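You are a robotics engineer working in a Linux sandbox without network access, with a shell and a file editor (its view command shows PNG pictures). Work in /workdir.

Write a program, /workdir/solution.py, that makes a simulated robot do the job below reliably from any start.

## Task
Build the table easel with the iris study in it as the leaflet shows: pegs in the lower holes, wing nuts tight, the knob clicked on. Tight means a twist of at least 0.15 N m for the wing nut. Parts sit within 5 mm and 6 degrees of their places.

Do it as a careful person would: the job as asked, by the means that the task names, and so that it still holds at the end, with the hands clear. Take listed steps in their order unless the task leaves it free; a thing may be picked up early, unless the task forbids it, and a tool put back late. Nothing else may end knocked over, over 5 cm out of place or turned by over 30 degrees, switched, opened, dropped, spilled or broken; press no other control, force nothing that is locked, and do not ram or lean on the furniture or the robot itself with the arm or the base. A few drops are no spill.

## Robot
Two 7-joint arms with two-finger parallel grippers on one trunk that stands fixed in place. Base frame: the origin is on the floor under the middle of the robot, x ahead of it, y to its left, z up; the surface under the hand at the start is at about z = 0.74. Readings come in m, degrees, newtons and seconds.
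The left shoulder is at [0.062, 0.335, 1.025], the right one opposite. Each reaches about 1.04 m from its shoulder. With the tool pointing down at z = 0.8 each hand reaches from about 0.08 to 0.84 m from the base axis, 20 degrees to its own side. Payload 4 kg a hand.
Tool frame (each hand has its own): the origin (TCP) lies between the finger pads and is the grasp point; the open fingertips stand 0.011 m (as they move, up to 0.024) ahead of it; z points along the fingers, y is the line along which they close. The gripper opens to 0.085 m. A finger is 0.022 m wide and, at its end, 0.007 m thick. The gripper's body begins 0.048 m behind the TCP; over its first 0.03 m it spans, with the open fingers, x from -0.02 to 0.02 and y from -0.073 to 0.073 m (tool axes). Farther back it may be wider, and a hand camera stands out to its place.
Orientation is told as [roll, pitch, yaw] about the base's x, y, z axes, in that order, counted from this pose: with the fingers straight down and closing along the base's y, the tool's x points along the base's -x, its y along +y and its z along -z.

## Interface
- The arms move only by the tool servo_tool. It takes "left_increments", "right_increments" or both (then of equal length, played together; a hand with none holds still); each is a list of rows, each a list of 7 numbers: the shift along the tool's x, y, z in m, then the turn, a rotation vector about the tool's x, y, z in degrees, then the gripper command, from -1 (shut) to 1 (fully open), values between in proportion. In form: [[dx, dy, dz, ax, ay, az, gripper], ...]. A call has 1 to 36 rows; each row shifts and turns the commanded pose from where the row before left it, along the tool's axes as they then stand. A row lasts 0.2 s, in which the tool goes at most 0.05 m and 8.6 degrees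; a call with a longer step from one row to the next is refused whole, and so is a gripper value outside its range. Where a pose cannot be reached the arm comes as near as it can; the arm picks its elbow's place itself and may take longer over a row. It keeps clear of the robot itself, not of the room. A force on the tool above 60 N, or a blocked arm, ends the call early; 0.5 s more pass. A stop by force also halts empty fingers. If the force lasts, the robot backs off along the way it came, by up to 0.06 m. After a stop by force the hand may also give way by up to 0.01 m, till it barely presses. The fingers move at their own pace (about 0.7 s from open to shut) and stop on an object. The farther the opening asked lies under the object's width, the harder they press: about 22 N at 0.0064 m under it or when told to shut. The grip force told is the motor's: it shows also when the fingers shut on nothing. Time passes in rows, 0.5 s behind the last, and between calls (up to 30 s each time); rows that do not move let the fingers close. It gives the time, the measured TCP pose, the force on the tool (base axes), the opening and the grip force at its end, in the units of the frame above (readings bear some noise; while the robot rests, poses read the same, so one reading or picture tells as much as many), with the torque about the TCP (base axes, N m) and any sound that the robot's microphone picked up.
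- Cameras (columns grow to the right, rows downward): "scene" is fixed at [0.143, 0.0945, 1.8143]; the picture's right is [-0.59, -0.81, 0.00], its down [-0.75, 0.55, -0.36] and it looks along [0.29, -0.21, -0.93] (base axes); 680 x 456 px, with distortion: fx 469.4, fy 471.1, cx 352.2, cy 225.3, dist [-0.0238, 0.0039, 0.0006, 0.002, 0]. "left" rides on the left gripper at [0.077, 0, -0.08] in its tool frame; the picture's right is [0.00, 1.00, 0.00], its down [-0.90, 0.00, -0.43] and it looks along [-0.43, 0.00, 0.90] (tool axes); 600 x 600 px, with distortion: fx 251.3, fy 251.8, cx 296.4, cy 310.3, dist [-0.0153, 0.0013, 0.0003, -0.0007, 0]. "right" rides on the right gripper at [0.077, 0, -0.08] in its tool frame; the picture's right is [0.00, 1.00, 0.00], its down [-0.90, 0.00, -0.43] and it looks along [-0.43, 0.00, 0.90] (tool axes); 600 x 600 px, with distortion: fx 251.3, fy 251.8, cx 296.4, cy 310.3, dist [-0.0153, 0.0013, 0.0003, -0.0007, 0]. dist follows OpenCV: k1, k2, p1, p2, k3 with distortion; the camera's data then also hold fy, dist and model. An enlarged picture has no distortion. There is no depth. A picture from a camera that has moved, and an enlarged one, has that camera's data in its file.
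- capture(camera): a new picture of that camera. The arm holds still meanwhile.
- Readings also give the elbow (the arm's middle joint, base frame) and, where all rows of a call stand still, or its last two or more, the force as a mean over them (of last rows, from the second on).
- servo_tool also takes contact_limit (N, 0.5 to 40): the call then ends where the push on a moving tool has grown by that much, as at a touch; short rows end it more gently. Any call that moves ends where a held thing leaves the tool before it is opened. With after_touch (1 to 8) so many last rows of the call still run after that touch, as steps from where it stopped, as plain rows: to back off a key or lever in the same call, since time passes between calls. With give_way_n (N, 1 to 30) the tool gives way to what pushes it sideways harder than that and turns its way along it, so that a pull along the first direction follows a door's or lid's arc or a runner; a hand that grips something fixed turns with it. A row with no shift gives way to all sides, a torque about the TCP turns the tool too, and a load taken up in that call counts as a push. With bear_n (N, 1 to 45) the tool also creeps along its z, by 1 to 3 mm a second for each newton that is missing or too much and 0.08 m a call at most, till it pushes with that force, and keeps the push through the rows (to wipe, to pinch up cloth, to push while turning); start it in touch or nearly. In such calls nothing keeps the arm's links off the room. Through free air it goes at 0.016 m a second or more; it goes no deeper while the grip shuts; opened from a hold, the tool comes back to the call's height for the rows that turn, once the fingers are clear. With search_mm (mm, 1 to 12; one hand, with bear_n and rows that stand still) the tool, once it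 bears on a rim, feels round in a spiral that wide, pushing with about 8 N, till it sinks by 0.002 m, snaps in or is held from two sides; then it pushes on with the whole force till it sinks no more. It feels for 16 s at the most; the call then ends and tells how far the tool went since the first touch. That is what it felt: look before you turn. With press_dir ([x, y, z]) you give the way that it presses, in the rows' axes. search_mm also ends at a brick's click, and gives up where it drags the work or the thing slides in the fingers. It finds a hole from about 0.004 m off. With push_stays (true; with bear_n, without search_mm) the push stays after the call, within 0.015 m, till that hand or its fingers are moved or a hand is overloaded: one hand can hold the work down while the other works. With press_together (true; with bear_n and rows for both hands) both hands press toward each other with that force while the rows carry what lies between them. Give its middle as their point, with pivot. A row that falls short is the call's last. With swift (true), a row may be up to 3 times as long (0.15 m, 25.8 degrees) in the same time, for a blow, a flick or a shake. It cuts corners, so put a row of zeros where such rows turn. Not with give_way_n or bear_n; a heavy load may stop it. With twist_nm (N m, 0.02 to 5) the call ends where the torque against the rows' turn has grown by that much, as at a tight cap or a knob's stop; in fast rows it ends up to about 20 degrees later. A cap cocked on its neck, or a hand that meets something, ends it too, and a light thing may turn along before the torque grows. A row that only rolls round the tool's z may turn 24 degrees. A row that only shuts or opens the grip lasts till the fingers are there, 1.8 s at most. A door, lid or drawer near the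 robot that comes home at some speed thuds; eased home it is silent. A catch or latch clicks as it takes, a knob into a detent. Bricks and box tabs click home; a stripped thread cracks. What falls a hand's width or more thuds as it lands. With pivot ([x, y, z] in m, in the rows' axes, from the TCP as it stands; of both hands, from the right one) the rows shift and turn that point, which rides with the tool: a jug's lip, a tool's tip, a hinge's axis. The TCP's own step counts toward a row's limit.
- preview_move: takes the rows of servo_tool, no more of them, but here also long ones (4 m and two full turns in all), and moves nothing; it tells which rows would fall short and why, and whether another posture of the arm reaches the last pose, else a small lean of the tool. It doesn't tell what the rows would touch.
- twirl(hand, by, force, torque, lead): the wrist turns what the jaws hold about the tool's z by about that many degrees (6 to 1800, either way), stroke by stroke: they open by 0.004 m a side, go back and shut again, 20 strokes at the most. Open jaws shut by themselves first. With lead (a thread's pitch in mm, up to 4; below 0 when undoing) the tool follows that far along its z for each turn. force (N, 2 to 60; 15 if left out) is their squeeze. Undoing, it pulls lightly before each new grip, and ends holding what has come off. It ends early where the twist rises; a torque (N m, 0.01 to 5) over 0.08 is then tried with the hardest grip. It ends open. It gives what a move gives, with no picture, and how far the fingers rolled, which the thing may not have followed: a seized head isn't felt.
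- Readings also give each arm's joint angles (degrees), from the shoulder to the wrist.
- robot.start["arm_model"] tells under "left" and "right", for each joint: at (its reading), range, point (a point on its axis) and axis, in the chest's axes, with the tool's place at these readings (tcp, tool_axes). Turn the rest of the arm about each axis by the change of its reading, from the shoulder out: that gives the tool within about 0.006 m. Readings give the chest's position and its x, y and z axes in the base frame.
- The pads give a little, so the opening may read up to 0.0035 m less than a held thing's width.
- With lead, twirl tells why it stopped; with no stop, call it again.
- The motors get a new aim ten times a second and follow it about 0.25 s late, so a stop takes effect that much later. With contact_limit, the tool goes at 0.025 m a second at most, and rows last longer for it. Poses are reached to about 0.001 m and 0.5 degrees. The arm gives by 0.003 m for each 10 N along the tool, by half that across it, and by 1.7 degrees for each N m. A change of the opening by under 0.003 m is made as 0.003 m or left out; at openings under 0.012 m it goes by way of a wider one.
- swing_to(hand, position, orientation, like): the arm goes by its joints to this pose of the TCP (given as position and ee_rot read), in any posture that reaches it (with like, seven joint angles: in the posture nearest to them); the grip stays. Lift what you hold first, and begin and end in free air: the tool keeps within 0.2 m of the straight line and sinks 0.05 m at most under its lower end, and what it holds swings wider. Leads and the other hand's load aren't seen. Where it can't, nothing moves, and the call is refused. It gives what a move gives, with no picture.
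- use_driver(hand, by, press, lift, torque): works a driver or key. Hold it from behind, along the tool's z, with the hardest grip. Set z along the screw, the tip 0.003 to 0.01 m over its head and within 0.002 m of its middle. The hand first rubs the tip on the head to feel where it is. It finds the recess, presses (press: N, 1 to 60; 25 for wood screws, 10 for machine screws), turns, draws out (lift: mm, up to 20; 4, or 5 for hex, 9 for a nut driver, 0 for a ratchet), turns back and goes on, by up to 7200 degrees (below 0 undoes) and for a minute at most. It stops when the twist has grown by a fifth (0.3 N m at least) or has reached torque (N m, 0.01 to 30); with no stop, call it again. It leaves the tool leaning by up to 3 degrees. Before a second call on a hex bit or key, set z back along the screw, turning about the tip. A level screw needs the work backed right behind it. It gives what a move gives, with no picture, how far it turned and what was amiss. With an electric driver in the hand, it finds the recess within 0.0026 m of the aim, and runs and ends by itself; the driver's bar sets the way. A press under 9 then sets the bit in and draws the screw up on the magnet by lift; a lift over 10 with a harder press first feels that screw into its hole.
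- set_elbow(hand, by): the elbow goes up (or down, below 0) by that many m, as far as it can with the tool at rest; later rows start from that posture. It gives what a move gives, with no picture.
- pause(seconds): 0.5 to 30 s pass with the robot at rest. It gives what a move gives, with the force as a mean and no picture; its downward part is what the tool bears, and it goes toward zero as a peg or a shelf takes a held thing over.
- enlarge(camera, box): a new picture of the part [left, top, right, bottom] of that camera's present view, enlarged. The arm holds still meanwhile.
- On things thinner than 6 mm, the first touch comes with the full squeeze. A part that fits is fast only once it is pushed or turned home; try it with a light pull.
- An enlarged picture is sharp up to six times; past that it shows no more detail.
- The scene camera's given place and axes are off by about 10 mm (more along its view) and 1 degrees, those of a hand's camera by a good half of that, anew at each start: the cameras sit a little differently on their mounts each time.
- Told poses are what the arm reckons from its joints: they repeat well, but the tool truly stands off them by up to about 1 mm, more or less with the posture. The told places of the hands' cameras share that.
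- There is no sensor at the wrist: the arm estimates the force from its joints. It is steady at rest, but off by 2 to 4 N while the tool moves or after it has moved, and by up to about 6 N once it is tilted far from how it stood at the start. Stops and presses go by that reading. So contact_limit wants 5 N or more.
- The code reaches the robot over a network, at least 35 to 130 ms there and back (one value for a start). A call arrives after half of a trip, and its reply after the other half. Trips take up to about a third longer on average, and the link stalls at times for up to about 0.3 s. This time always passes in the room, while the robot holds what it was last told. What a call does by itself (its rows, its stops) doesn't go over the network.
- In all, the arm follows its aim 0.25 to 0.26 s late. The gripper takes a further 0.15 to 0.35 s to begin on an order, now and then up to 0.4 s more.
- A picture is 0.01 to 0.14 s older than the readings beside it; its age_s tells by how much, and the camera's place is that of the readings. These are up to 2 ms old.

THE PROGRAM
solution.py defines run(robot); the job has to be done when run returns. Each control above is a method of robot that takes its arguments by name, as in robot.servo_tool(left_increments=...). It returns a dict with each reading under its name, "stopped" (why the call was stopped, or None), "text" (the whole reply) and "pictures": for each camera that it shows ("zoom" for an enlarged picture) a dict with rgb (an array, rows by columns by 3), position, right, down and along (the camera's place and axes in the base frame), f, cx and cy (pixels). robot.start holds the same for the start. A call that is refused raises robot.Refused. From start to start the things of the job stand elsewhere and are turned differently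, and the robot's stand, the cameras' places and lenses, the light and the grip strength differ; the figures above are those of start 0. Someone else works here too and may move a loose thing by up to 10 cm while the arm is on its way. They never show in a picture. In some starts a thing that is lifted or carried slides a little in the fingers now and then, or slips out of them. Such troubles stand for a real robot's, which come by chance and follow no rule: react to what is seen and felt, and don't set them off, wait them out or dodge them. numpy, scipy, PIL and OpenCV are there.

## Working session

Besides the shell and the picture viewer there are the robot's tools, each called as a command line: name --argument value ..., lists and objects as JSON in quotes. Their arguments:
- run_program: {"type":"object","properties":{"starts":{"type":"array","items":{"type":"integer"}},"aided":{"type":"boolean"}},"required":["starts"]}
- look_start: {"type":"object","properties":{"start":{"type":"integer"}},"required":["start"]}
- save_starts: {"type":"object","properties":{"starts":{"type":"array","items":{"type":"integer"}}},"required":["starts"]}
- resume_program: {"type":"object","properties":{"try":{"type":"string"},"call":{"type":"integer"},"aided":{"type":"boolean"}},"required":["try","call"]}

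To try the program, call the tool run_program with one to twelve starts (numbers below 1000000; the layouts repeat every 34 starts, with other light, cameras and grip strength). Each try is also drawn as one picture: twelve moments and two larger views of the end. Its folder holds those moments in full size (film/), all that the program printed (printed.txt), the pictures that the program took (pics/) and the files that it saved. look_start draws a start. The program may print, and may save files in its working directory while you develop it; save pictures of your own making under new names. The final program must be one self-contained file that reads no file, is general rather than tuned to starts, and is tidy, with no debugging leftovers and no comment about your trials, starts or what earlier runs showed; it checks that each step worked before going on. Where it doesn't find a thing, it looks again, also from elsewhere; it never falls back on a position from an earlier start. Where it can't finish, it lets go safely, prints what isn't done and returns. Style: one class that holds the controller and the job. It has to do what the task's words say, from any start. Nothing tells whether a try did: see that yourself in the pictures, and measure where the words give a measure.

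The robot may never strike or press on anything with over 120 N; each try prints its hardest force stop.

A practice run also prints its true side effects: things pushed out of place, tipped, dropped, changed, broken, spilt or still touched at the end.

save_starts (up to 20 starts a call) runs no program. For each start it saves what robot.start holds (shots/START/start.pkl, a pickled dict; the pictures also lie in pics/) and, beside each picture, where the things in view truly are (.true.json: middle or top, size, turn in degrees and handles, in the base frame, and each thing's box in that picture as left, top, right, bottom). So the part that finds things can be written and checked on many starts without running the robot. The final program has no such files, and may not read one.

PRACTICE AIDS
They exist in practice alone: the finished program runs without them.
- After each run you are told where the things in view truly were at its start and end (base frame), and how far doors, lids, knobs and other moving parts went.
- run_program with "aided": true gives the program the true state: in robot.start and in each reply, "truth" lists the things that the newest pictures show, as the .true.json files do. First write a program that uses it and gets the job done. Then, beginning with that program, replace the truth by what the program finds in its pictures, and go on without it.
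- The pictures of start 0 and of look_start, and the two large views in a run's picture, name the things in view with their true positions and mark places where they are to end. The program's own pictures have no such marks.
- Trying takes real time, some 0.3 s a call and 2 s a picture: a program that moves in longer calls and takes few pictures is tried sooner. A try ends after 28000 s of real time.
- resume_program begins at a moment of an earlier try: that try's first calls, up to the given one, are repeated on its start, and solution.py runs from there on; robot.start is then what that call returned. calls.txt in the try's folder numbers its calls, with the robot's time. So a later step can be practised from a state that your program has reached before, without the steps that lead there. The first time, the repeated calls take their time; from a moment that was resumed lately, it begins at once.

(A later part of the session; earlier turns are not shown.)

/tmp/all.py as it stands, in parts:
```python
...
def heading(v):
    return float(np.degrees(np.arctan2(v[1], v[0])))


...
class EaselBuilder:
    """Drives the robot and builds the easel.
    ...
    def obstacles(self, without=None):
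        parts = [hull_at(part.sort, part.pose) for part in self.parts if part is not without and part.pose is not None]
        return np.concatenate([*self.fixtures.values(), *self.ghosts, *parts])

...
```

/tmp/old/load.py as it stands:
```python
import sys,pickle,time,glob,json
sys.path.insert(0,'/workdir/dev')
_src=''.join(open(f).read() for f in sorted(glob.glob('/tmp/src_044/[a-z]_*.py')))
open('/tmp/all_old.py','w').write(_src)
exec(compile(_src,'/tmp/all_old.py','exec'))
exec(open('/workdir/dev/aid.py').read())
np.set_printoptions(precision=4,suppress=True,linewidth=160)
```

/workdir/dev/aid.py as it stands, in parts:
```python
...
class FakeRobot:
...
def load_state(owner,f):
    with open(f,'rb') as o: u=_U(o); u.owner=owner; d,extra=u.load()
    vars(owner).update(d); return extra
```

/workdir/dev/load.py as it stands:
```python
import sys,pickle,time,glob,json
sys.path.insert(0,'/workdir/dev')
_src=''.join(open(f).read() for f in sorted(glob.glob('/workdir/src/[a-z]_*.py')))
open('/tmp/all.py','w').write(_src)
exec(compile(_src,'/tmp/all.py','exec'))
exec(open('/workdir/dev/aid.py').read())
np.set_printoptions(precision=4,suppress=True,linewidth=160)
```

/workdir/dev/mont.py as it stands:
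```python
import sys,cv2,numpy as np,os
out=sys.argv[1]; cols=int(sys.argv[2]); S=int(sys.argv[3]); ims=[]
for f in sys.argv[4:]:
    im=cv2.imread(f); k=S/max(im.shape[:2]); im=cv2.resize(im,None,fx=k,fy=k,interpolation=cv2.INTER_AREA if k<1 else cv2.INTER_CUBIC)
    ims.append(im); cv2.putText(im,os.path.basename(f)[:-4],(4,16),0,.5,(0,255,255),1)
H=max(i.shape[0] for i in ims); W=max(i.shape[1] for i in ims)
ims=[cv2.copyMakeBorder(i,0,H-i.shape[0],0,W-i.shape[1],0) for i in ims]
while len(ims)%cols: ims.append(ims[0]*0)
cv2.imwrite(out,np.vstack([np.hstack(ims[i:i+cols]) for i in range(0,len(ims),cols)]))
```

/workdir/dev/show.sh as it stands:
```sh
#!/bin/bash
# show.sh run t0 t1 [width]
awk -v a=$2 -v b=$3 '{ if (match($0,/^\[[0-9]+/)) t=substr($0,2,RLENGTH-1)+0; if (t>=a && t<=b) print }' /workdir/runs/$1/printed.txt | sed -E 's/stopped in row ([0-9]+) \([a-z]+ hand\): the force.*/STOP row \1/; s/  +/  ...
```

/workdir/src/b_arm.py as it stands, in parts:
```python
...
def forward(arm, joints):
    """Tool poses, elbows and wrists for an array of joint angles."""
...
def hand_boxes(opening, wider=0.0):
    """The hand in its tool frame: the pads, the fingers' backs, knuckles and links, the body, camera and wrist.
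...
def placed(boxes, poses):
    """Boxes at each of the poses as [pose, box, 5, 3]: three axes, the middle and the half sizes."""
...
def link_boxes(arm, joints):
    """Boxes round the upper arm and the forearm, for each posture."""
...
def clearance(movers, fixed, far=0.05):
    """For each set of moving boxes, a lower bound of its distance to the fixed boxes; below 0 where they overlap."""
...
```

```bash
cd /workdir; export OMP_NUM_THREADS=1; cat > /tmp/t.py <<'E'
exec(open('/workdir/dev/load.py').read())
b=EaselBuilder(FakeRobot(5)); load_state(b,'runs/045_start5/state723.pkl')
h=b.hands[1]
print(h.arm.range, b.site[:3,3], heading(b.site[:3,0]))
a=np.array([29,55,1,28,-1,98,114.]); e=np.array([-21,60,-21,90,106,-61,55.])
fixed=b.obstacles(None)
def show(q):
    T,el,wr=forward(h.arm,q); 
    print(q.round(0),T[:3,3].round(3),T[:3,2].round(2),'elbow',el.round(2),'wrist',wr.round(2),'gap',clearance(placed(hand_boxes(0.036),T),fixed,0.2).round(3),clearance(link_boxes(h.arm,q),fixed,0.2).round(3))
for s in np.linspace(0,1,11): show(a+(e-a)*s)
print()
show(np.array([8,57,-45,61,61,44,114.])); show(np.array([-4,60,-49,63,63,25,108.])); show(np.array([-21,68,-20,88,106,-60,60.]))
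E
python3 /tmp/t.py
```

```text
[[-175.  175.]
 [-126.  126.]
 [-175.  175.]
 [   2.  145.]
 [-175.  175.]
 [-117.  117.]
 [-175.  175.]] [ 0.5636 -0.0187  0.7405] 1.7182227816390483
[ 29.  55.   1.  28.  -1.  98. 114.] [ 0.63  -0.015  0.995] [-0.02 -0.01 -1.  ] elbow [ 0.37 -0.17  1.27] wrist [ 0.64 -0.01  1.3 ] gap [0.011] [0.064]
[ 24.  56.  -1.  34.  10.  82. 108.] [ 0.721 -0.081  0.962] [ 0.19 -0.08 -0.98] elbow [ 0.38 -0.2   1.26] wrist [ 0.66 -0.06  1.26] gap [0.055] [0.064]
[ 19.  56.  -3.  40.  20.  66. 102.] [ 0.799 -0.148  0.944] [ 0.38 -0.15 -0.91] elbow [ 0.39 -0.23  1.26] wrist [ 0.68 -0.1   1.23] gap [0.066] [0.063]
[14. 56. -6. 47. 31. 50. 96.] [ 0.861 -0.204  0.935] [ 0.55 -0.18 -0.82] elbow [ 0.4  -0.26  1.26] wrist [ 0.69 -0.15  1.19] gap [0.119] [0.063]
[ 9. 57. -8. 53. 42. 34. 90.] [ 0.906 -0.239  0.93 ] [ 0.69 -0.14 -0.71] elbow [ 0.41 -0.29  1.25] wrist [ 0.69 -0.19  1.15] gap [0.155] [0.063]
[  4.  58. -10.  59.  52.  18.  84.] [ 0.93  -0.249  0.924] [ 0.78 -0.03 -0.62] elbow [ 0.41 -0.32  1.25] wrist [ 0.69 -0.24  1.12] gap [0.151] [0.063]
[ -1.  58. -12.  65.  63.   3.  79.] [ 0.93  -0.237  0.912] [ 0.82  0.14 -0.55] elbow [ 0.42 -0.35  1.25] wrist [ 0.68 -0.28  1.08] gap [0.138] [0.062]
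[ -6.  58. -14.  71.  74. -13.  73.] [ 0.901 -0.207  0.897] [ 0.79  0.36 -0.5 ] elbow [ 0.42 -0.38  1.24] wrist [ 0.66 -0.32  1.05] gap [0.11] [0.062]
[-11.  59. -17.  78.  85. -29.  67.] [ 0.841 -0.169  0.887] [ 0.67  0.59 -0.45] elbow [ 0.41 -0.41  1.24] wrist [ 0.63 -0.35  1.03] gap [0.103] [0.062]
[-16.  60. -19.  84.  95. -45.  61.] [ 0.753 -0.135  0.887] [ 0.47  0.8  -0.38] elbow [ 0.41 -0.44  1.24] wrist [ 0.61 -0.38  1.  ] gap [0.078] [0.062]
[-21.  60. -21.  90. 106. -61.  55.] [ 0.643 -0.115  0.907] [ 0.22  0.94 -0.25] elbow [ 0.4  -0.47  1.24] wrist [ 0.58 -0.41  0.98] gap [0.049] [0.061]

[  8.  57. -45.  61.  61.  44. 114.] [0.783 0.006 0.933] [ 0.56  0.21 -0.8 ] elbow [ 0.41 -0.29  1.25] wrist [ 0.61 -0.06  1.18] gap [-0.005] [0.063]
[ -4.  60. -49.  63.  63.  25. 108.] [ 0.856 -0.044  0.959] [ 0.67  0.38 -0.63] elbow [ 0.42 -0.37  1.24] wrist [ 0.65 -0.16  1.16] gap [0.061] [0.061]
[-21.  68. -20.  88. 106. -60.  60.] [ 0.642 -0.121  0.836] [ 0.22  0.94 -0.26] elbow [ 0.42 -0.48  1.18] wrist [ 0.57 -0.41  0.92] gap [0.024] [0.059]
```

```bash
cd /workdir; dev/show.sh 045_start5 1602 1800 190 | grep -v TRUE | head -70
```

```text
[1602 #801] drive mast offset [0. 0.] is [1.36 -1.13] aim-tool [-0.01 0.02] true [-0.34 -0.57]
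[1611 #803] push drive left 2.46 F [-1.5 -3.8 2.5]
[1611 #804] REHOLD True 33 0.73 [25.53 -0.38 -17.02] [0.05 21.34 -0.12]
[1611 #804] meas drive off [-76.69 -1.17 2.64] [-0.15 21.22 0.28] part [33. 0.79] mates [155. 0.61] F [-1.5 -3.8 2.5]
[1615 #807] seated False mast [28. 0.64] [-77.58 -1.25 0.07] [-0.34 21.29 0.31] true [28.69 -10.48 8.55]
With 13 parts in place: the mast is not seen in its seat.
[1615 #807] REVIEW
[1620 #810] swing 2 left [18. 24. -4. 78. -8. 59. 102.] -> [-80. 13. -80. 90. 13. 88. 115.] 
[1631 #814] easel 1317 0.61 [0.26 0.47 -0.64 -8.63]
[1631 #814] seated False mast [103. 0.36] [-38.79 -0.63 0.04] [-0.17 10.65 0.16] true [13.44 -4.56 2.32]
[1631 #814] LOSE mast strike_off
[1631 #815] detect right 0.72 [] cpu 0.46
[1641 #817] detect scene 0.72 [] cpu 0.29
[1646 #818] OFF ['look_around', 'bring', 'travel', 'run_through'] 3.48 0.59 F [0. -1.1 -1.6] [-0.3 44.3 -29.3 71.1 1.6 61.7 69.4]
[1652 #822] detect right 0.72 [] cpu 0.17
[1652 #822] detect left 0.66 [] cpu 0.19
[1656 #824] detect scene 0.66 [] cpu 0.23
[1656 #825] detect scene 0.66 [] cpu 0.23
[1656 #826] detect scene 0.66 [] cpu 0.21
[1656 #827] detect scene 0.66 [] cpu 0.22
[1656 #828] detect scene 0.66 [] cpu 0.2
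[1656 #829] detect scene 0.66 [] cpu 0.19
[1656 #830] detect scene 0.66 [] cpu 0.11
[1656 #831] detect scene 0.66 [] cpu 0.14
[1661 #833] detect left 0.66 [] cpu 0.14
[1666 #835] detect left 0.66 [] cpu 0.24
[1669 #837] detect left 0.66 [] cpu 0.22
[1672 #839] detect left 0.66 [] cpu 0.38
[1679 #842] detect right 0.66 [] cpu 0.11
[1681 #844] detect right 0.66 [] cpu 0.22
[1684 #846] detect right 0.66 [] cpu 0.09
[1686 #848] detect right 0.66 [] cpu 0.15
With 12 parts in place: the mast is not to be found.
[1686 #848] REVIEW
[1696 #853] easel 1403 0.66 [0.53 2.18 1.2 -5.65]
[1696 #853] easel 109 0.48 [-0.09 0.02 -0.02 -0.6 -0.7 1.59]
[1696 #854] detect left 0.72 [] cpu 0.34
[1705 #856] detect scene 0.72 [] cpu 0.22
[1713 #860] detect right 0.72 [] cpu 0.19
[1713 #860] detect right 0.66 [] cpu 0.33
[1717 #862] detect scene 0.66 [] cpu 0.2
[1717 #863] detect scene 0.66 [] cpu 0.19
[1717 #864] detect scene 0.66 [] cpu 0.18
[1717 #865] detect scene 0.66 [] cpu 0.14
[1717 #866] detect scene 0.66 [] cpu 0.2
[1717 #867] detect scene 0.66 [] cpu 0.21
[1717 #868] detect scene 0.66 [] cpu 0.12
[1717 #869] detect scene 0.66 [] cpu 0.11
[1722 #871] detect right 0.66 [] cpu 0.27
[1729 #874] detect left 0.66 [] cpu 0.16
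[1736 #877] detect right 0.66 [] cpu 0.18
[1738 #879] detect right 0.66 [] cpu 0.07
[1738 #879] swing 2 right [12. 60. -22. 33. 27. 71. 64.] -> [45. 28. 0. 61. -0. 90. 105.] 
[1743 #882] detect right 0.66 [] cpu 0.38
[1743 #882] swing 2 right [43. 32. -3. 80. 2. 68. 104.] -> [-59. 3. -20. 91. 1. 86. 129.] 
[1751 #885] detect left 0.66 [] cpu 0.23
[1757 #888] detect right 0.66 [] cpu 0.14
[1760 #890] detect right 0.66 [] cpu 0.08
With 12 parts in place: the mast is not to be found.
Not done: mast, study, clamp, knob.
[1765 #891] END cpu 286.75 wall 2710.6 MB 322
```

```bash
cd /workdir; for s in 7 9 10 12 14 15 19; do echo "== $s"; grep "With \|Not done\|built\|END" runs/045_start$s/printed.txt | cut -c1-160 | uniq -c; done; grep -h "passed its limit\|blocked" runs/045*/printed.txt | cut -c1-150
```

```text
== 7
      1 With 12 parts in place: the peg is not home.
      1 With 13 parts in place: the mast is not seen in its seat.
      1 With 12 parts in place: the mast is not to be found.
      1 The easel is built.
      1 [1344 #724] END cpu 180.1 wall 2246.53 MB 326
== 9
      1 With 0 parts in place: the table and the leaflet cannot be made out.
      1 With 11 parts in place: the nut slipped out of the fingers.
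      1 With 11 parts in place: the nut does not go into its seat.
      1 With 12 parts in place: the right arm was stopped: stopped in row 1 (right hand): the held thing left the tool; the commanded pose is now the measured one.
      4 With 12 parts in place: the peg is not home.
      2 With 12 parts in place: the mast does not go into its seat.
      1 With 13 parts in place: the mast is not seen in its seat.
      1 The easel is built.
      1 [1888 #1099] END cpu 252.32 wall 3101.52 MB 324
== 10
      1 With 2 parts in place: the fingers met something on their way to the foot.
      1 With 2 parts in place: the foot is not where it was.
      1 With 11 parts in place: the nut has tipped in the fingers.
      1 With 11 parts in place: the nut is not where it was.
      2 With 11 parts in place: the nut did not come between the fingers.
      1 The easel is built.
      1 [1433 #801] END cpu 177.52 wall 2414.02 MB 310
== 12
      1 With 0 parts in place: the foot is not where it was.
      1 With 2 parts in place: the foot slipped out of the fingers.
      1 With 11 parts in place: the nut slipped out of the fingers.
      1 With 11 parts in place: the nut has tipped in the fingers.
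      1 With 11 parts in place: the nut is not where it was.
      1 With 12 parts in place: the mast does not go into its seat.
      1 The easel is built.
      1 [1410 #820] END cpu 184.09 wall 2386.56 MB 325
== 14
      1 With 5 parts in place: the peg does not go into its seat.
      1 With 10 parts in place: the nut did not come between the fingers.
      1 With 10 parts in place: the nut slipped out of the fingers.
      1 With 11 parts in place: the nut has tipped in the fingers.
      1 With 11 parts in place: the nut is not where it was.
      2 With 12 parts in place: the mast does not go into its seat.
      1 The easel is built.
      1 [1702 #1014] END cpu 202.23 wall 2749.05 MB 303
== 15
      1 With 11 parts in place: the easel is not where it was.
      1 With 11 parts in place: the nut did not come between the fingers.
      1 With 11 parts in place: the nut has tipped in the fingers.
      1 With 11 parts in place: the nut is not where it was.
      1 The easel is built.
      1 [1487 #752] END cpu 209.09 wall 2363.8 MB 305
== 19
      1 With 4 parts in place: the upright slipped out of the fingers.
      4 With 4 parts in place: the upright is not to be found.
      1 Not done: upright, peg, peg, trough, ledge, rail, nut, nut, mast, study, clamp, knob.
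      1 [608 #314] END cpu 144.13 wall 1011.7 MB 337
[1401 #724]     call swing_to ['travel', 'swing', 'swing'] F [-5.8  6.9  1.8] stopped (right hand): the force on the tool passed its limit at 72 N ( [
[1403 #725]     call swing_to ['travel', 'swing', 'swing'] F [-2.9 12.7  3. ] stopped (right hand): the force on the tool passed its limit at 68 N ( [
```

```bash
cd /workdir; ls runs/045_start5/f08[0-1]* runs/045_start5/f079*; python3 dev/mont.py /tmp/m.jpg 3 520 runs/045_start5/f0798_meas_mast.jpg runs/045_start5/f0804_rehold_mast.jpg runs/045_start5/f0804_meas_mast.jpg runs/045_start5/f0807_seated_mast.jpg runs/045_start5/f0814_seated_mast.jpg runs/045_start5/f0853_easel.jpg
```

```text
runs/045_start5/f0794_easel.jpg
runs/045_start5/f0794_hold_mast.jpg
runs/045_start5/f0796_meas_mast.jpg
runs/045_start5/f0798_meas_mast.jpg
runs/045_start5/f0804_meas_mast.jpg
runs/045_start5/f0804_rehold_mast.jpg
runs/045_start5/f0807_seated_mast.jpg
runs/045_start5/f0814_easel.jpg
runs/045_start5/f0814_easel1.jpg
runs/045_start5/f0814_seated_mast.jpg
runs/045_start5/f0814_seated_mast1.jpg
```

View /tmp/m.jpg

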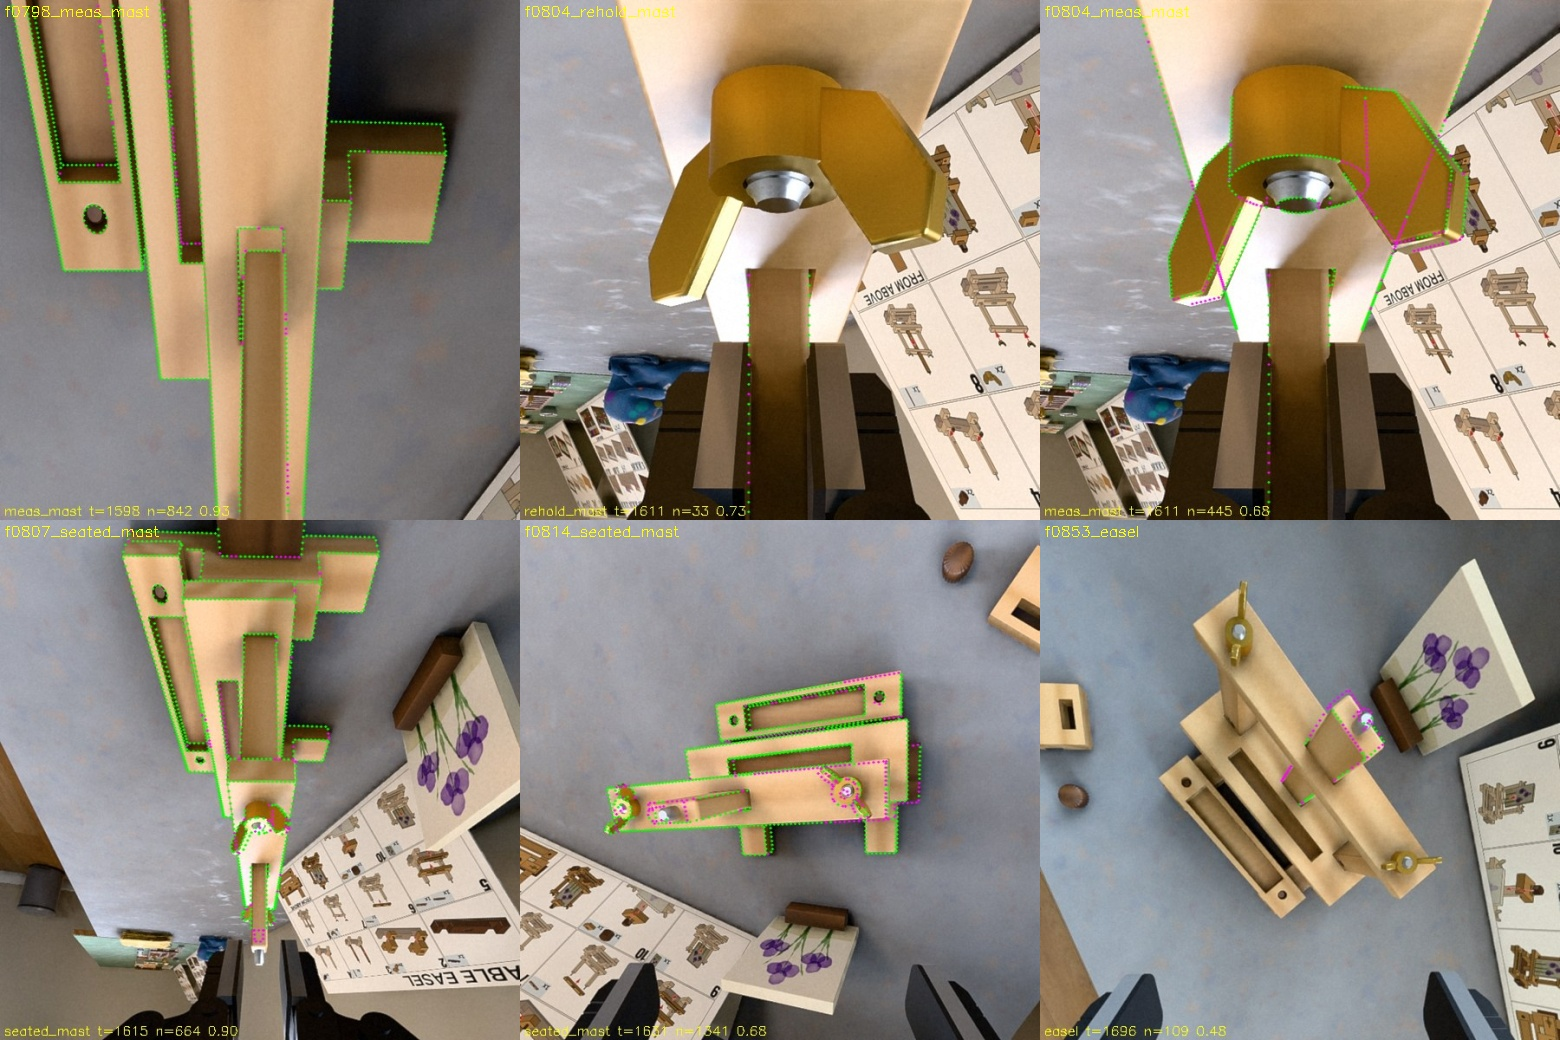

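```bash
cd /workdir; for s in 7 9 12 14 10 15; do echo "== $s"; awk '/PLAN 12 mast .* seat/{p=1} /PLAN 13/{p=0} p' runs/045_start$s/printed.txt | sed -E 's/stopped in row ([0-9]+) \([a-z]+ hand\): the force.*/STOP row \1/; s/  +/ /g; s/\[ /[/g; s/ time: .*//; s/call servo_tool //' | grep -v "verify\|detect\|TRUE\|swing\|insight\|STOP row\|meas approach" | cut -c1-150 | head -48; done
```

```text
== 7
[1028 #540] PLAN 12 mast left seat 2.51 w 10 (0.622,0.062,0.764) tilt 60 dir -80 camup 0.9 | (0.453,-0.014,0.979) tilt 30 dir -32 camup -0.5 cpu 0.78
[1044 #543] OFF ['advance', 'pick', 'travel', 'run_through'] 3.91 0.41 F [1.9 1.6 1.5] [-19.6 63.1 -34.1 91.5 -55.9 36.4 131.9]
[1044 #544] look mast mark 0.96 True share 0.96 scores [88, 85] up [1. -0. 0.] moved [-0.95 -0.43] 0.23 true [-0.13 -1.17 0. ]
[1057 #551] hold True 178 0.82 slid [0.8 0.03 -0.37] [-0.07 -0.19 0.08] true [1.15 -0.65 -1.82]
[1057 #551] easel 263 0.94 [-1.56 -0.53 0.67 -9.07]
[1062 #556] meas peek off [69.1 -60.62 218.96] [0.19 0.04 -0.12] part [0. 0.] mates [309. 0.94] F [1.9 0.4 -1.2]
[1065 #559] meas insert off [-0.78 0.8 200.19] [0.15 0.04 -0.06] part [134. 0.69] mates [229. 0.97] F [1.6 -0.4 -1.2]
[1069 #562] drive mast offset [0. 0.] is [-0.33 0.46] aim-tool [-0.19 0.01] true [-0.12 1.22]
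[1079 #564] OFF ['drive', 'push', 'push', 'go'] 3.52 0.39 F [1.5 1.2 5.2] [25.6 17.7 -25.1 109.1 33.3 29.2 137.9]
[1079 #564] push drive left 3.52 F [1.5 1.2 5.2]
[1079 #565] REHOLD True 36 0.78 [-11.99 0.76 2.92] [-0.07 -2.78 0.13]
[1079 #565] meas drive off [17.65 1.49 4.7 ] [0.37 -3.19 0.06] part [35. 0.83] mates [164. 0.87] F [1.5 1.2 5.2]
[1082 #566] OFF ['advance', 'seat', 'let_go', 'set_jaws'] 3.53 0.46 F [2.4 1.2 0. ] [25.7 17.7 -25. 109.1 33.4 29.2 137.7]
[1084 #567] OFF ['advance', 'seat', 'let_go', 'run_through'] 3.61 0.33 F [2.3 0.5 -0.5] [19. 9.2 -31.3 107.8 22.2 37.2 147.9]
[1084 #568] seated False mast [53. 0.72] [19.16 1.98 -0.02] [0.48 -2.96 -0.01] true [-10.82 5.21 -0.13]
With 13 parts in place: the mast is not seen in its seat.
[1084 #568] REVIEW
[1092 #573] easel 1345 0.77 [-0.47 0.23 0.08 -1.84]
[1092 #573] seated False mast [107. 0.5] [9.55 1.06 -0.01] [0.17 -1.55 0.56] true [-5.28 2.04 -0.58]
[1092 #573] LOSE mast strike_off
With 12 parts in place: the mast is not to be found.
[1152 #609] REVIEW
[1163 #614] easel 1291 0.71 [-0.09 -0.13 0.12 -1.23]
[1163 #614] easel 118 0.71 [0.1 -0.05 -0.02 0.96 -1.42 -8.28]
== 9
[1451 #798] PLAN 12 mast left seat 2.61 w 10 (0.603,0.291,0.769) tilt 30 dir -132 camup -0.5 | (0.611,0.044,0.969) tilt 60 dir 46 camup 0.9 cpu 0.65
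[1461 #800] look mast mark 0.78 True share 0.92 scores [81, 79] up [1. -0. 0.] moved [-1.17 0.16] 0.05 true [-0.27 -0.51 0. ]
[1473 #807] hold True 132 0.84 slid [-0.05 -0.18 2.04] [0.21 0.71 0.2 ] true [-1.4 -1.41 0.49]
[1473 #807] easel 20 0.85 [-1.48 -1.51 0.05 1.13]
[1479 #813] meas insert off [1.44 -1.41 199.8 ] [-0.34 0.01 -0.26] part [86. 0.88] mates [17. 1.] F [-1. 2. 0.3]
[1483 #816] drive mast offset [0. 0.] is [0.49 0.24] aim-tool [0.03 -0.22] true [1.36 0.55]
[1485 #818] push drive left 194.82 F [-0.9 1.4 1.4]
[1486 #820] meas drive off [2.49 -0.18 197.64] [-0.2 -0.48 0.09] part [74. 0.89] mates [16. 1.] F [-1.2 0.9 -2.4]
[1486 #820] caught [-0.36 -0.03] 192.81
[1489 #822] drive mast offset [0.3 0. ] is [-0.36 0.51] aim-tool [0.1 -0.16] true [1.41 -0.34]
[1491 #824] push drive left 194.84 F [-1.9 2. 0.8]
[1492 #826] meas drive off [2.57 0.01 197.51] [0.05 -0.28 0.08] part [74. 0.92] mates [19. 1.] F [-1.6 1.8 -2.7]
[1492 #826] caught [0.21 -0.27] 192.88
[1494 #828] drive mast offset [0.1 0.5] is [0.83 1.12] aim-tool [-0.24 0.01] true [0.89 0.04]
[1497 #830] push drive left 194.53 F [-0.8 1.3 0. ]
[1498 #832] meas drive off [2.37 1.23 197.73] [-0.1 -0.4 -0.35] part [60. 0.88] mates [23. 1.] F [-0.2 1.2 -1.7]
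[1498 #832] caught [0.38 1.36] 192.5
[1500 #834] drive mast offset [0.3 0.3] is [0.06 0.63] aim-tool [-0.2 0.16] true [2.05 -2.21]
[1503 #836] push drive left 194.66 F [-1.1 1.4 1.3]
[1504 #838] meas drive off [2.03 0.53 197.75] [0.07 -0.38 0.14] part [65. 0.92] mates [18. 1.] F [-0.6 1.2 -2.1]
[1504 #838] caught [-0.56 0.19] 192.7
[1506 #840] drive mast offset [0.7 0. ] is [0.98 -1.15] aim-tool [0.1 0.31] true [3.03 -1.85]
[1509 #842] push drive left 194.57 F [-1. 0.7 -0.9]
[1510 #844] meas drive off [3.18 -0.74 197.53] [-0.2 -0.54 -0.09] part [66. 0.92] mates [15. 1.] F [-1.5 -0.1 -2.6]
[1510 #844] caught [-0.34 -0.66] 192.63
[1512 #846] drive mast offset [0.7 0.2] is [0.44 0.04] aim-tool [0.06 0.16] true [1.53 -0.5 ]
[1515 #848] push drive left 193.95 F [-1. 0.8 0.3]
[1516 #850] meas drive off [2.49 0.5 196.86] [-0.02 -0.29 -0.15] part [65. 0.94] mates [20. 1.] F [-1.6 0.5 -1.6]
[1516 #850] caught [0.44 -0.18] 191.96
[1518 #852] drive mast offset [-0.4 0.8] is [-0.01 0.95] aim-tool [0.21 -0.15] true [0.98 -0.59]
[1521 #854] push drive left 193.95 F [-1.9 1.5 0.9]
[1522 #856] meas drive off [1.96 2.07 196.74] [0.3 -0.3 0.33] part [59. 0.95] mates [24. 1.] F [-2.3 0.9 -0.6]
[1522 #856] caught [-0.92 1.59] 192.02
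[1524 #858] drive mast offset [0.51 -1. ] is [-0.22 -1.58] aim-tool [0.4 0.11] true [1.52 -2.83]
[1527 #860] push drive left 194.06 F [-1.6 0.9 1.4]
[1528 #862] meas drive off [2.18 -1.59 196.88] [-0.2 -0.29 -0.01] part [65. 0.94] mates [9. 1.] F [-0.9 0.5 -1.3]
[1528 #862] caught [0.25 -1.91] 192.09
[1530 #864] drive mast offset [0.1 0.7] is [0.49 0.12] aim-tool [0.27 0.13] true [1.96 0.41]
[1533 #866] push drive left 194.08 F [-1. 0.7 0. ]
[1534 #868] meas drive off [2.84 0.19 196.69] [-0.21 -0.46 -0.14] part [70. 0.96] mates [19. 1.] F [-1.7 1.3 -2.2]
[1534 #868] caught [0.21 -0.65] 192.04
With 12 parts in place: the mast does not go into its seat.
[1541 #872] hold True 128 0.83 slid [1.5 0.03 -1.89] [0.02 0.02 -0.07] true [0.96 0.04 0.22]
[1544 #874] push lay left 1.57 F [-0.5 -0.5 2.3]
[1547 #877] look mast mark 0.84 True share 0.93 scores [83, 81] up [1. -0. -0.] moved [-0.07 -0.75] 0.06 true [0.72 0.86 0. ]
[1547 #877] REVIEW
[1559 #883] easel 1517 0.65 [-0.73 -1.22 -1.41 4.42]
[1559 #883] PLAN 12 mast left seat 4.5 w 10 (0.618,0.308,0.769) tilt 30 dir -132 camup -0.5 | (0.611,0.047,0.993) tilt 60 dir 47 camup 0.9 cpu 0.74
== 12
[1055 #593] PLAN 12 mast left seat 1.82 w 10 (0.508,0.199,0.767) tilt 45 dir -135 camup 0.7 | (0.575,-0.066,0.975) tilt 45 dir -15 camup -0.7 cpu 0.96
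[1070 #597] look mast mark 0.97 True share 0.96 scores [79, 79] up [1. -0. 0.] moved [1.09 -0.27] 0.01 true [-1.93 -0.4 0. ]
[1082 #604] hold True 139 0.86 slid [2.13 -0.23 8.43] [0.11 0.54 -0.11] true [-4.89 0.87 5.75]
[1082 #604] easel 236 0.93 [-0.01 -1.65 0.41 -8.96]
[1084 #606] REHOLD True 107 0.93 [-8.68 0.04 2.08] [-0.01 -0.8 0.01]
[1086 #608] meas insert off [1.56 -1.25 200.93] [-0.3 -0.13 -0.11] part [107. 0.93] mates [232. 0.91] F [-0.4 1. -2.9]
[1090 #611] drive mast offset [0. 0.] is [0.84 0.03] aim-tool [-0.51 0.19] true [-13.47 0.06]
[1093 #613] push drive left 194.17 F [-0.2 2.1 -0.3]
[1093 #615] meas drive off [-0.94 0.54 196.5 ] [0.27 0.19 -0.08] part [111. 0.89] mates [220. 0.95] F [-0.6 0.8 -2.4]
[1093 #615] caught [0.42 0.24] 192.19
[1096 #617] drive mast offset [-0.3 -0.1] is [1.59 -1.48] aim-tool [-0.26 0.24] true [-11.66 -0.52]
[1099 #619] push drive left 193.81 F [-0.6 0.6 -1.7]
[1100 #621] meas drive off [0.43 -0.87 196.74] [-0.15 0.09 -0.1 ] part [111. 0.93] mates [223. 0.94] F [-0.7 0.4 -4.6]
[1100 #621] caught [0.99 -1.37] 191.97
[1103 #623] drive mast offset [-0.2 -0.1] is [-0.78 -0.89] aim-tool [0.32 -0.16] true [-13.96 0.67]
[1105 #625] push drive left 194.09 F [0.2 1.5 -3.4]
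[1106 #627] meas drive off [-1.07 -0.41 197.19] [-0.11 0.41 -0.13] part [113. 0.91] mates [212. 0.92] F [0.8 1.1 -4.9]
[1106 #627] caught [-0.81 -0.75] 192.05
[1109 #629] drive mast offset [0.1 -0.2] is [0.48 -0.54] aim-tool [-0.14 -0.06] true [-12.23 0.52]
[1112 #631] push drive left 194.24 F [-0.2 1.9 -1.4]
[1112 #633] meas drive off [-1.75 -0.27 196.93] [-0.06 0.44 0.37] part [111. 0.92] mates [201. 0.96] F [-0.7 0.9 -4.4]
[1112 #633] caught [0.06 -0.88] 192.23
[1115 #635] drive mast offset [-0.4 0.5] is [0.08 -0.62] aim-tool [-0.13 0.43] true [-12.3 -0.79]
[1118 #637] push drive left 194.03 F [0.2 2.8 -2.5]
[1119 #639] meas drive off [-0.97 0.28 196.58] [0.04 0.24 -0.17] part [113. 0.85] mates [223. 0.93] F [-0.4 2.4 -3.7]
[1119 #639] caught [0.84 -0.65] 192.17
[1122 #641] drive mast offset [-0.5 0.5] is [-0.72 -0.03] aim-tool [-0.15 0.11] true [-12.92 -0.11]
[1124 #643] push drive left 193.86 F [0.4 1.2 -2.3]
[1125 #645] meas drive off [-1.64 0.76 196.8 ] [0.06 0.23 0.14] part [115. 0.93] mates [220. 0.96] F [0. 1.7 -2.7]
[1125 #645] caught [-0.78 0.38] 191.82
[1128 #647] drive mast offset [0.1 0.7] is [-0.06 0.11] aim-tool [-0.25 0.07] true [-11.26 -0.35]
[1131 #649] push drive left 193.84 F [1.2 1.3 -2.1]
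[1132 #651] meas drive off [-2.41 0.53 196.12] [-0.07 0.65 0.14] part [121. 0.83] mates [226. 0.96] F [-0.3 0.9 -3.9]
[1132 #651] caught [0.74 -0.22] 191.89
[1135 #653] drive mast offset [1.2 0.1] is [1.73 0.5 ] aim-tool [-0.22 -0.46] true [-10.44 -0.14]
[1138 #655] push drive left 193.46 F [-0.5 0.9 -0.3]
[1138 #657] meas drive off [-1.15 0.69 195.68] [0.09 0.54 -0.24] part [121. 0.9] mates [226. 0.96] F [-0.2 1.9 -4.3]
[1138 #657] caught [1.58 0.17] 191.49
[1141 #659] drive mast offset [-0.7 0.2] is [-0.07 0.36] aim-tool [-0.35 0.13] true [-12.37 -0.2 ]
[1144 #661] push drive left 193.0 F [0. 2.5 -1.6]
[1145 #663] meas drive off [-1.07 -0. 195.44] [0.1 0.11 0.19] part [121. 0.87] mates [217. 0.94] F [-1.6 1.4 -3.1]
[1145 #663] caught [0.58 0.34] 191.16
With 12 parts in place: the mast does not go into its seat.
[1153 #667] hold True 166 0.9 slid [-1.14 0.23 0.35] [0.01 -1.03 -0.02] true [1.47 1.84 6.99]
[1159 #672] look mast mark 0.97 True share 0.96 scores [78, 80] up [1. -0. 0.] moved [2.47 2.44] 0.05 true [-1.2 -0.33 0. ]
[1159 #672] REVIEW
[1172 #679] easel 1383 0.64 [-0.37 0.78 0.47 6.21]
[1172 #679] PLAN 12 mast left seat 2.27 w 10 (0.508,0.197,0.769) tilt 30 dir -135 camup -0.5 | (0.573,-0.067,0.971) tilt 60 dir -15 camup 0.9 cpu 1.06
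== 14
[1223 #712] PLAN 12 mast left seat 2.73 w 10 (0.404,0.092,0.769) tilt 30 dir -80 camup -0.5 | (0.614,-0.054,0.970) tilt 60 dir -67 camup 0.9 cpu 0.66
[1229 #714] look mast mark 0.77 True share 0.92 scores [81, 81] up [1. -0. 0.] moved [1. -0.37] 0.01 true [-0.5 -0.52 0. ]
[1242 #721] hold True 149 0.76 slid [0.4 -0.09 2.1 ] [0.21 1.37 0.09] true [-0.9 2.2 0.01]
[1242 #721] easel 23 0.83 [-0.73 1.5 -0.01 -8.92]
[1247 #726] meas peek off [-140.49 63.23 220.89] [0.24 0.14 -0.57] part [197. 0.71] mates [189. 0.89] F [-0.7 -1.5 1. ]
[1250 #728] meas peek off [-140.51 62.57 220.5 ] [0.31 0.12 -0.68] part [191. 0.73] mates [183. 0.87] F [-0.6 -2. 2. ]
[1254 #731] meas insert off [0.39 0.83 199.91] [0.1 -0.1 0.09] part [110. 0.89] mates [37. 0.46] F [0.6 -1.6 1.4]
[1258 #734] drive mast offset [0. 0.] is [0.86 0.45] aim-tool [-0.15 -0. ] true [-2.9 0.8]
[1260 #736] push drive left 195.73 F [-1.2 -2.7 3.1]
[1261 #738] meas drive off [0.13 0.56 198.96] [0.14 -0.04 -0.33] part [102. 0.88] mates [33. 0.97] F [-0.8 -2. 0.2]
[1261 #738] caught [1.3 0.25] 193.77
[1264 #740] drive mast offset [0. 0.] is [-0.1 0.53] aim-tool [0.2 -0.16] true [-3.18 0.27]
[1266 #742] push drive left 195.54 F [-1.5 -2.2 2.7]
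[1267 #744] meas drive off [-0.55 0.72 198.69] [0.14 0.02 -0.22] part [99. 0.85] mates [32. 0.91] F [-1.3 -2.2 0.7]
[1267 #744] caught [0.27 0.37] 193.55
[1270 #746] drive mast offset [-0.2 -0.2] is [0.3 -0.86] aim-tool [0.17 -0.09] true [-3.02 -0.77]
[1272 #748] push drive left 195.17 F [-0.5 -2.3 2.8]
[1273 #750] meas drive off [-0.75 -1.05 198.91] [-0.16 -0.04 0.12] part [110. 0.86] mates [28. 0.79] F [0.3 -2.2 0.3]
[1273 #750] caught [0.2 -0.79] 193.22
[1276 #752] drive mast offset [-0.4 0.1] is [-0.87 0.74] aim-tool [-0.34 0.02] true [-2.73 0.32]
[1278 #754] push drive left 195.19 F [-0.8 -2.4 2.6]
[1279 #756] meas drive off [-2.85 1.2 198.56] [0.26 0.48 0.33] part [100. 0.9] mates [38. 0.55] F [-0.3 -2.3 0.9]
[1279 #756] caught [-1.34 0.08] 193.12
[1282 #758] drive mast offset [-0.2 0.1] is [1.05 0.38] aim-tool [-0.06 -0.02] true [-1.35 -0.08]
[1284 #760] push drive left 195.17 F [-1.3 -2.9 2.5]
[1285 #762] meas drive off [-0.62 0.38 198.56] [0.18 -0.02 -0.21] part [93. 0.85] mates [30. 0.83] F [-0.9 -2.8 -0.1]
[1285 #762] caught [0.58 0.13] 193.25
[1288 #764] drive mast offset [-0.4 0.4] is [-0.06 1.28] aim-tool [-0.03 -0.34] true [-3.39 0.95]
[1290 #766] push drive left 194.98 F [-1.2 -1.6 2.3]
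[1291 #768] meas drive off [-1.27 0.81 198.73] [0.17 0.04 0.11] part [95. 0.88] mates [34. 0.62] F [-0.9 -1.6 -0.1]
[1291 #768] caught [-0.9 1.25] 192.97
[1294 #770] drive mast offset [-0.4 -0.4] is [-0.67 0.02] aim-tool [-0.02 -0.15] true [-2.36 -0.81]
[1296 #772] push drive left 195.18 F [-1.1 -1.1 2.4]
[1297 #774] meas drive off [-2.04 0.64 198.31] [0.07 0.28 -0.15] part [97. 0.88] mates [32. 0.97] F [-0.7 -0.5 0.4]
[1297 #774] caught [-0.9 0.24] 193.16
[1299 #776] drive mast offset [-0.41 -0.7 ] is [-0.71 -1.97] aim-tool [0.4 -0.13] true [-2.93 -2.66]
[1302 #778] push drive left 195.35 F [-0.9 -0.8 2.9]
[1303 #780] meas drive off [-2.32 -2.34 197.72] [-0.32 0.11 0.02] part [93. 0.85] mates [20. 1.] F [-1.1 -0.8 0.3]
[1303 #780] caught [-0.33 -2.3 ] 193.36
[1305 #782] drive mast offset [0.11 0.9 ] is [0.46 2.32] aim-tool [-0.1 -0.02] true [-1.08 2.22]
[1308 #784] push drive left 194.77 F [-1.5 -1.6 2.4]
[1309 #786] meas drive off [-1.38 2.46 197.61] [0.39 0.19 0.08] part [89. 0.91] mates [40. 0.38] F [-1.3 -1.4 0.1]
[1309 #786] caught [0.27 1.59] 192.77
With 12 parts in place: the mast does not go into its seat.
[1317 #790] hold True 148 0.78 slid [-0.29 -0.03 -1.84] [-0.23 -1.33 0.05] true [-0.84 0.44 -0.48]
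[1320 #792] push lay left 1.62 F [-0.2 -2.6 3.7]
[1323 #795] look mast mark 0.8 True share 0.94 scores [85, 79] up [1. -0. 0.] moved [0.42 0.69] 0.08 true [-0.68 -0.79 0. ]
[1323 #795] REVIEW
== 10
[1149 #618] PLAN 12 mast left seat 2.44 w 10 (0.515,0.285,0.769) tilt 30 dir -132 camup -0.5 | (0.580,-0.035,0.969) tilt 60 dir -63 camup 0.9 cpu 0.91
[1170 #621] look mast mark 0.84 True share 0.92 scores [81, 76] up [1. 0. 0.] moved [0.45 0.06] 0.05 true [-0.26 0.43 0. ]
[1183 #628] hold True 188 0.79 slid [-0.54 0.16 -0.18] [-0.16 0.04 0.03] true [0.29 -0.71 0.4 ]
[1183 #628] easel 65 0.71 [-0.42 0.2 -0.08 -40.58]
[1185 #630] REHOLD True 164 0.84 [0.13 0.25 1.1 ] [-0.06 -0.44 -0.1 ]
[1188 #633] meas peek off [-0.05 -0.04 219.98] [-0.05 0.02 -0.01] part [165. 0.91] mates [109. 0.49] F [0.6 -0.5 -1.8]
[1190 #636] meas insert off [-0.25 -0.93 199.17] [-0.1 0.04 -0.05] part [165. 0.83] mates [109. 0.5] F [0.1 1. 0.1]
[1194 #639] drive mast offset [0. 0.] is [0.77 -0.06] aim-tool [-0.43 -0.12] true [-0.15 -0.3 ]
[1202 #641] push drive left 83.51 F [1.3 -0.5 -0.9]
[1202 #643] meas drive off [1.76 0.19 86.2 ] [0.12 -0.41 0.03] part [122. 0.75] mates [13. 0.85] F [1.9 -0.5 -1.5]
[1202 #643] caught [1.45 0.41] 81.55
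[1205 #645] drive mast offset [0. 0.] is [-0.48 0.62] aim-tool [0.17 -0.25] true [-1.24 -0.85]
[1208 #647] push drive left 83.3 F [0.5 -0.3 -1.5]
[1208 #649] meas drive off [2.03 0.15 86.97] [0.06 -0.6 0.13] part [125. 0.7] mates [14. 0.86] F [0.8 -0.9 -3.2]
[1208 #649] caught [0.1 0.52] 81.23
[1211 #651] drive mast offset [-0.1 -0.3] is [-0.03 -0.23] aim-tool [-0.06 0.1 ] true [-0.65 -0.04]
[1214 #653] push drive left 84.31 F [0.9 -0.5 -0.4]
[1214 #655] meas drive off [1.11 0.41 87.23] [0.22 -0.57 0.05] part [123. 0.84] mates [11. 0.55] F [-0.2 -2.7 -1.6]
[1214 #655] caught [0.6 -0.25] 82.3
[1217 #657] drive mast offset [-0.4 -0.2] is [-0.48 -0.21] aim-tool [0.08 0.11] true [0.19 0.05]
[1220 #659] push drive left 84.07 F [1.5 0.4 -1.9]
[1220 #661] meas drive off [1.6 0.1 87.99] [0.07 -0.27 -0.05] part [128. 0.8] mates [14. 0.86] F [1.6 0.5 -1.3]
[1220 #661] caught [0.37 -0.25] 82.06
[1223 #663] drive mast offset [-0.6 0. ] is [-1.65 -0.41] aim-tool [0.25 0.18] true [-0.94 0.04]
[1226 #665] push drive left 84.81 F [0.1 1.3 -2. ]
[1226 #667] meas drive off [2.14 -0.11 88.86] [-0.07 -0.71 0.06] part [130. 0.85] mates [12. 0.83] F [0.5 0.8 -2.4]
[1226 #667] caught [-0.4 -0.01] 82.74
[1229 #669] drive mast offset [-0.21 -0.9 ] is [-0.5 -1.1] aim-tool [0.01 0.01] true [-0.93 -0.98]
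[1232 #671] push drive left 84.56 F [2. -1.7 -0.6]
[1232 #673] meas drive off [1.7 -0.6 88.8] [0.23 -0.39 -0.34] part [127. 0.81] mates [19. 0.63] F [2.6 -0.9 -1.5]
[1232 #673] caught [-0.06 -1.06] 82.54
[1235 #675] drive mast offset [-0.39 0.81] is [-0.55 1. ] aim-tool [-0.02 -0.36] true [-1.67 1.55]
[1237 #677] push drive left 85.3 F [1.2 -0.5 0. ]
[1238 #679] meas drive off [-0.41 -0.11 89.28] [-0.34 -0.23 0.12] part [125. 0.74] mates [0. 0.] F [1.6 -0.6 -0.2]
[1238 #679] caught [0.1 0.52] 83.26
[1241 #681] drive mast offset [-1. 0.22] is [-1.06 0.66] aim-tool [-0.3 -0. ] true [0.95 -0.67]
[1243 #683] push drive left 85.69 F [1.9 1.1 -0.6]
[1244 #685] meas drive off [-0.09 0.77 88.33] [0.36 -0.21 -0.28] part [126. 0.69] mates [0. 0.] F [1.5 -0.4 -3.6]
[1244 #685] caught [-0.36 0.31] 83.67
[1247 #687] drive mast offset [0.71 0.69] is [0.34 0.26] aim-tool [0.27 0.15] true [-0.31 0.48]
[1254 #690] push drive left 2.5 F [2.3 -0.8 2.1]
[1254 #691] REHOLD True 136 0.79 [0.35 -0.13 0.9 ] [0.16 0.69 -0.03]
[1254 #691] meas drive off [3.08 0.62 -0.22] [0. -0.77 -0.07] part [134. 0.81] mates [85. 0.11] F [2.3 -0.8 2.1]
[1258 #694] seated True mast [64. 0.81] [4.19 -0.38 0. ] [-0.05 -0.91 -1.12] true [-0.15 1.16 0.73]
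== 15
[1260 #622] PLAN 12 mast left seat 2.21 w 10 (0.467,0.291,0.769) tilt 30 dir -138 camup -0.5 | (0.581,0.039,0.970) tilt 60 dir 30 camup 0.9 cpu 0.95
[1277 #625] look mast mark 0.72 True share 0.89 scores [75, 75] up [1. 0. 0.] moved [0.01 0.46] 0.05 true [-0.64 -0.25 0. ]
[1289 #632] hold True 176 0.81 slid [-0.62 -0.11 -0.33] [0.11 0.1 0.26] true [-0.52 0.82 -0.61]
[1289 #632] easel 39 0.69 [0.86 0.6 -0.02 0.79]
[1294 #637] meas peek off [-137.16 -59.08 219.69] [0.06 -0.72 -0.24] part [175. 0.79] mates [214. 0.92] F [3.3 -0.1 0.8]
[1298 #640] meas insert off [-0.81 0.58 200.35] [0.21 0.2 -0.09] part [137. 0.72] mates [42. 0.36] F [2.9 -0.7 3.6]
[1302 #643] drive mast offset [0. 0.] is [0.34 0.5 ] aim-tool [0.1 0.2] true [-0.43 -1.73]
[1312 #645] push drive left 1.66 F [2.8 -0.1 5. ]
[1312 #646] meas drive off [-1.95 -0.66 -0.53] [-0.05 0.53 -0.19] part [127. 0.69] mates [82. 0.94] F [2.8 -0.1 5. ]
[1316 #649] seated True mast [61. 0.85] [-1.61 0.15 -0. ] [0.12 0.51 0.63] true [0.34 1.14 0.6 ]
```

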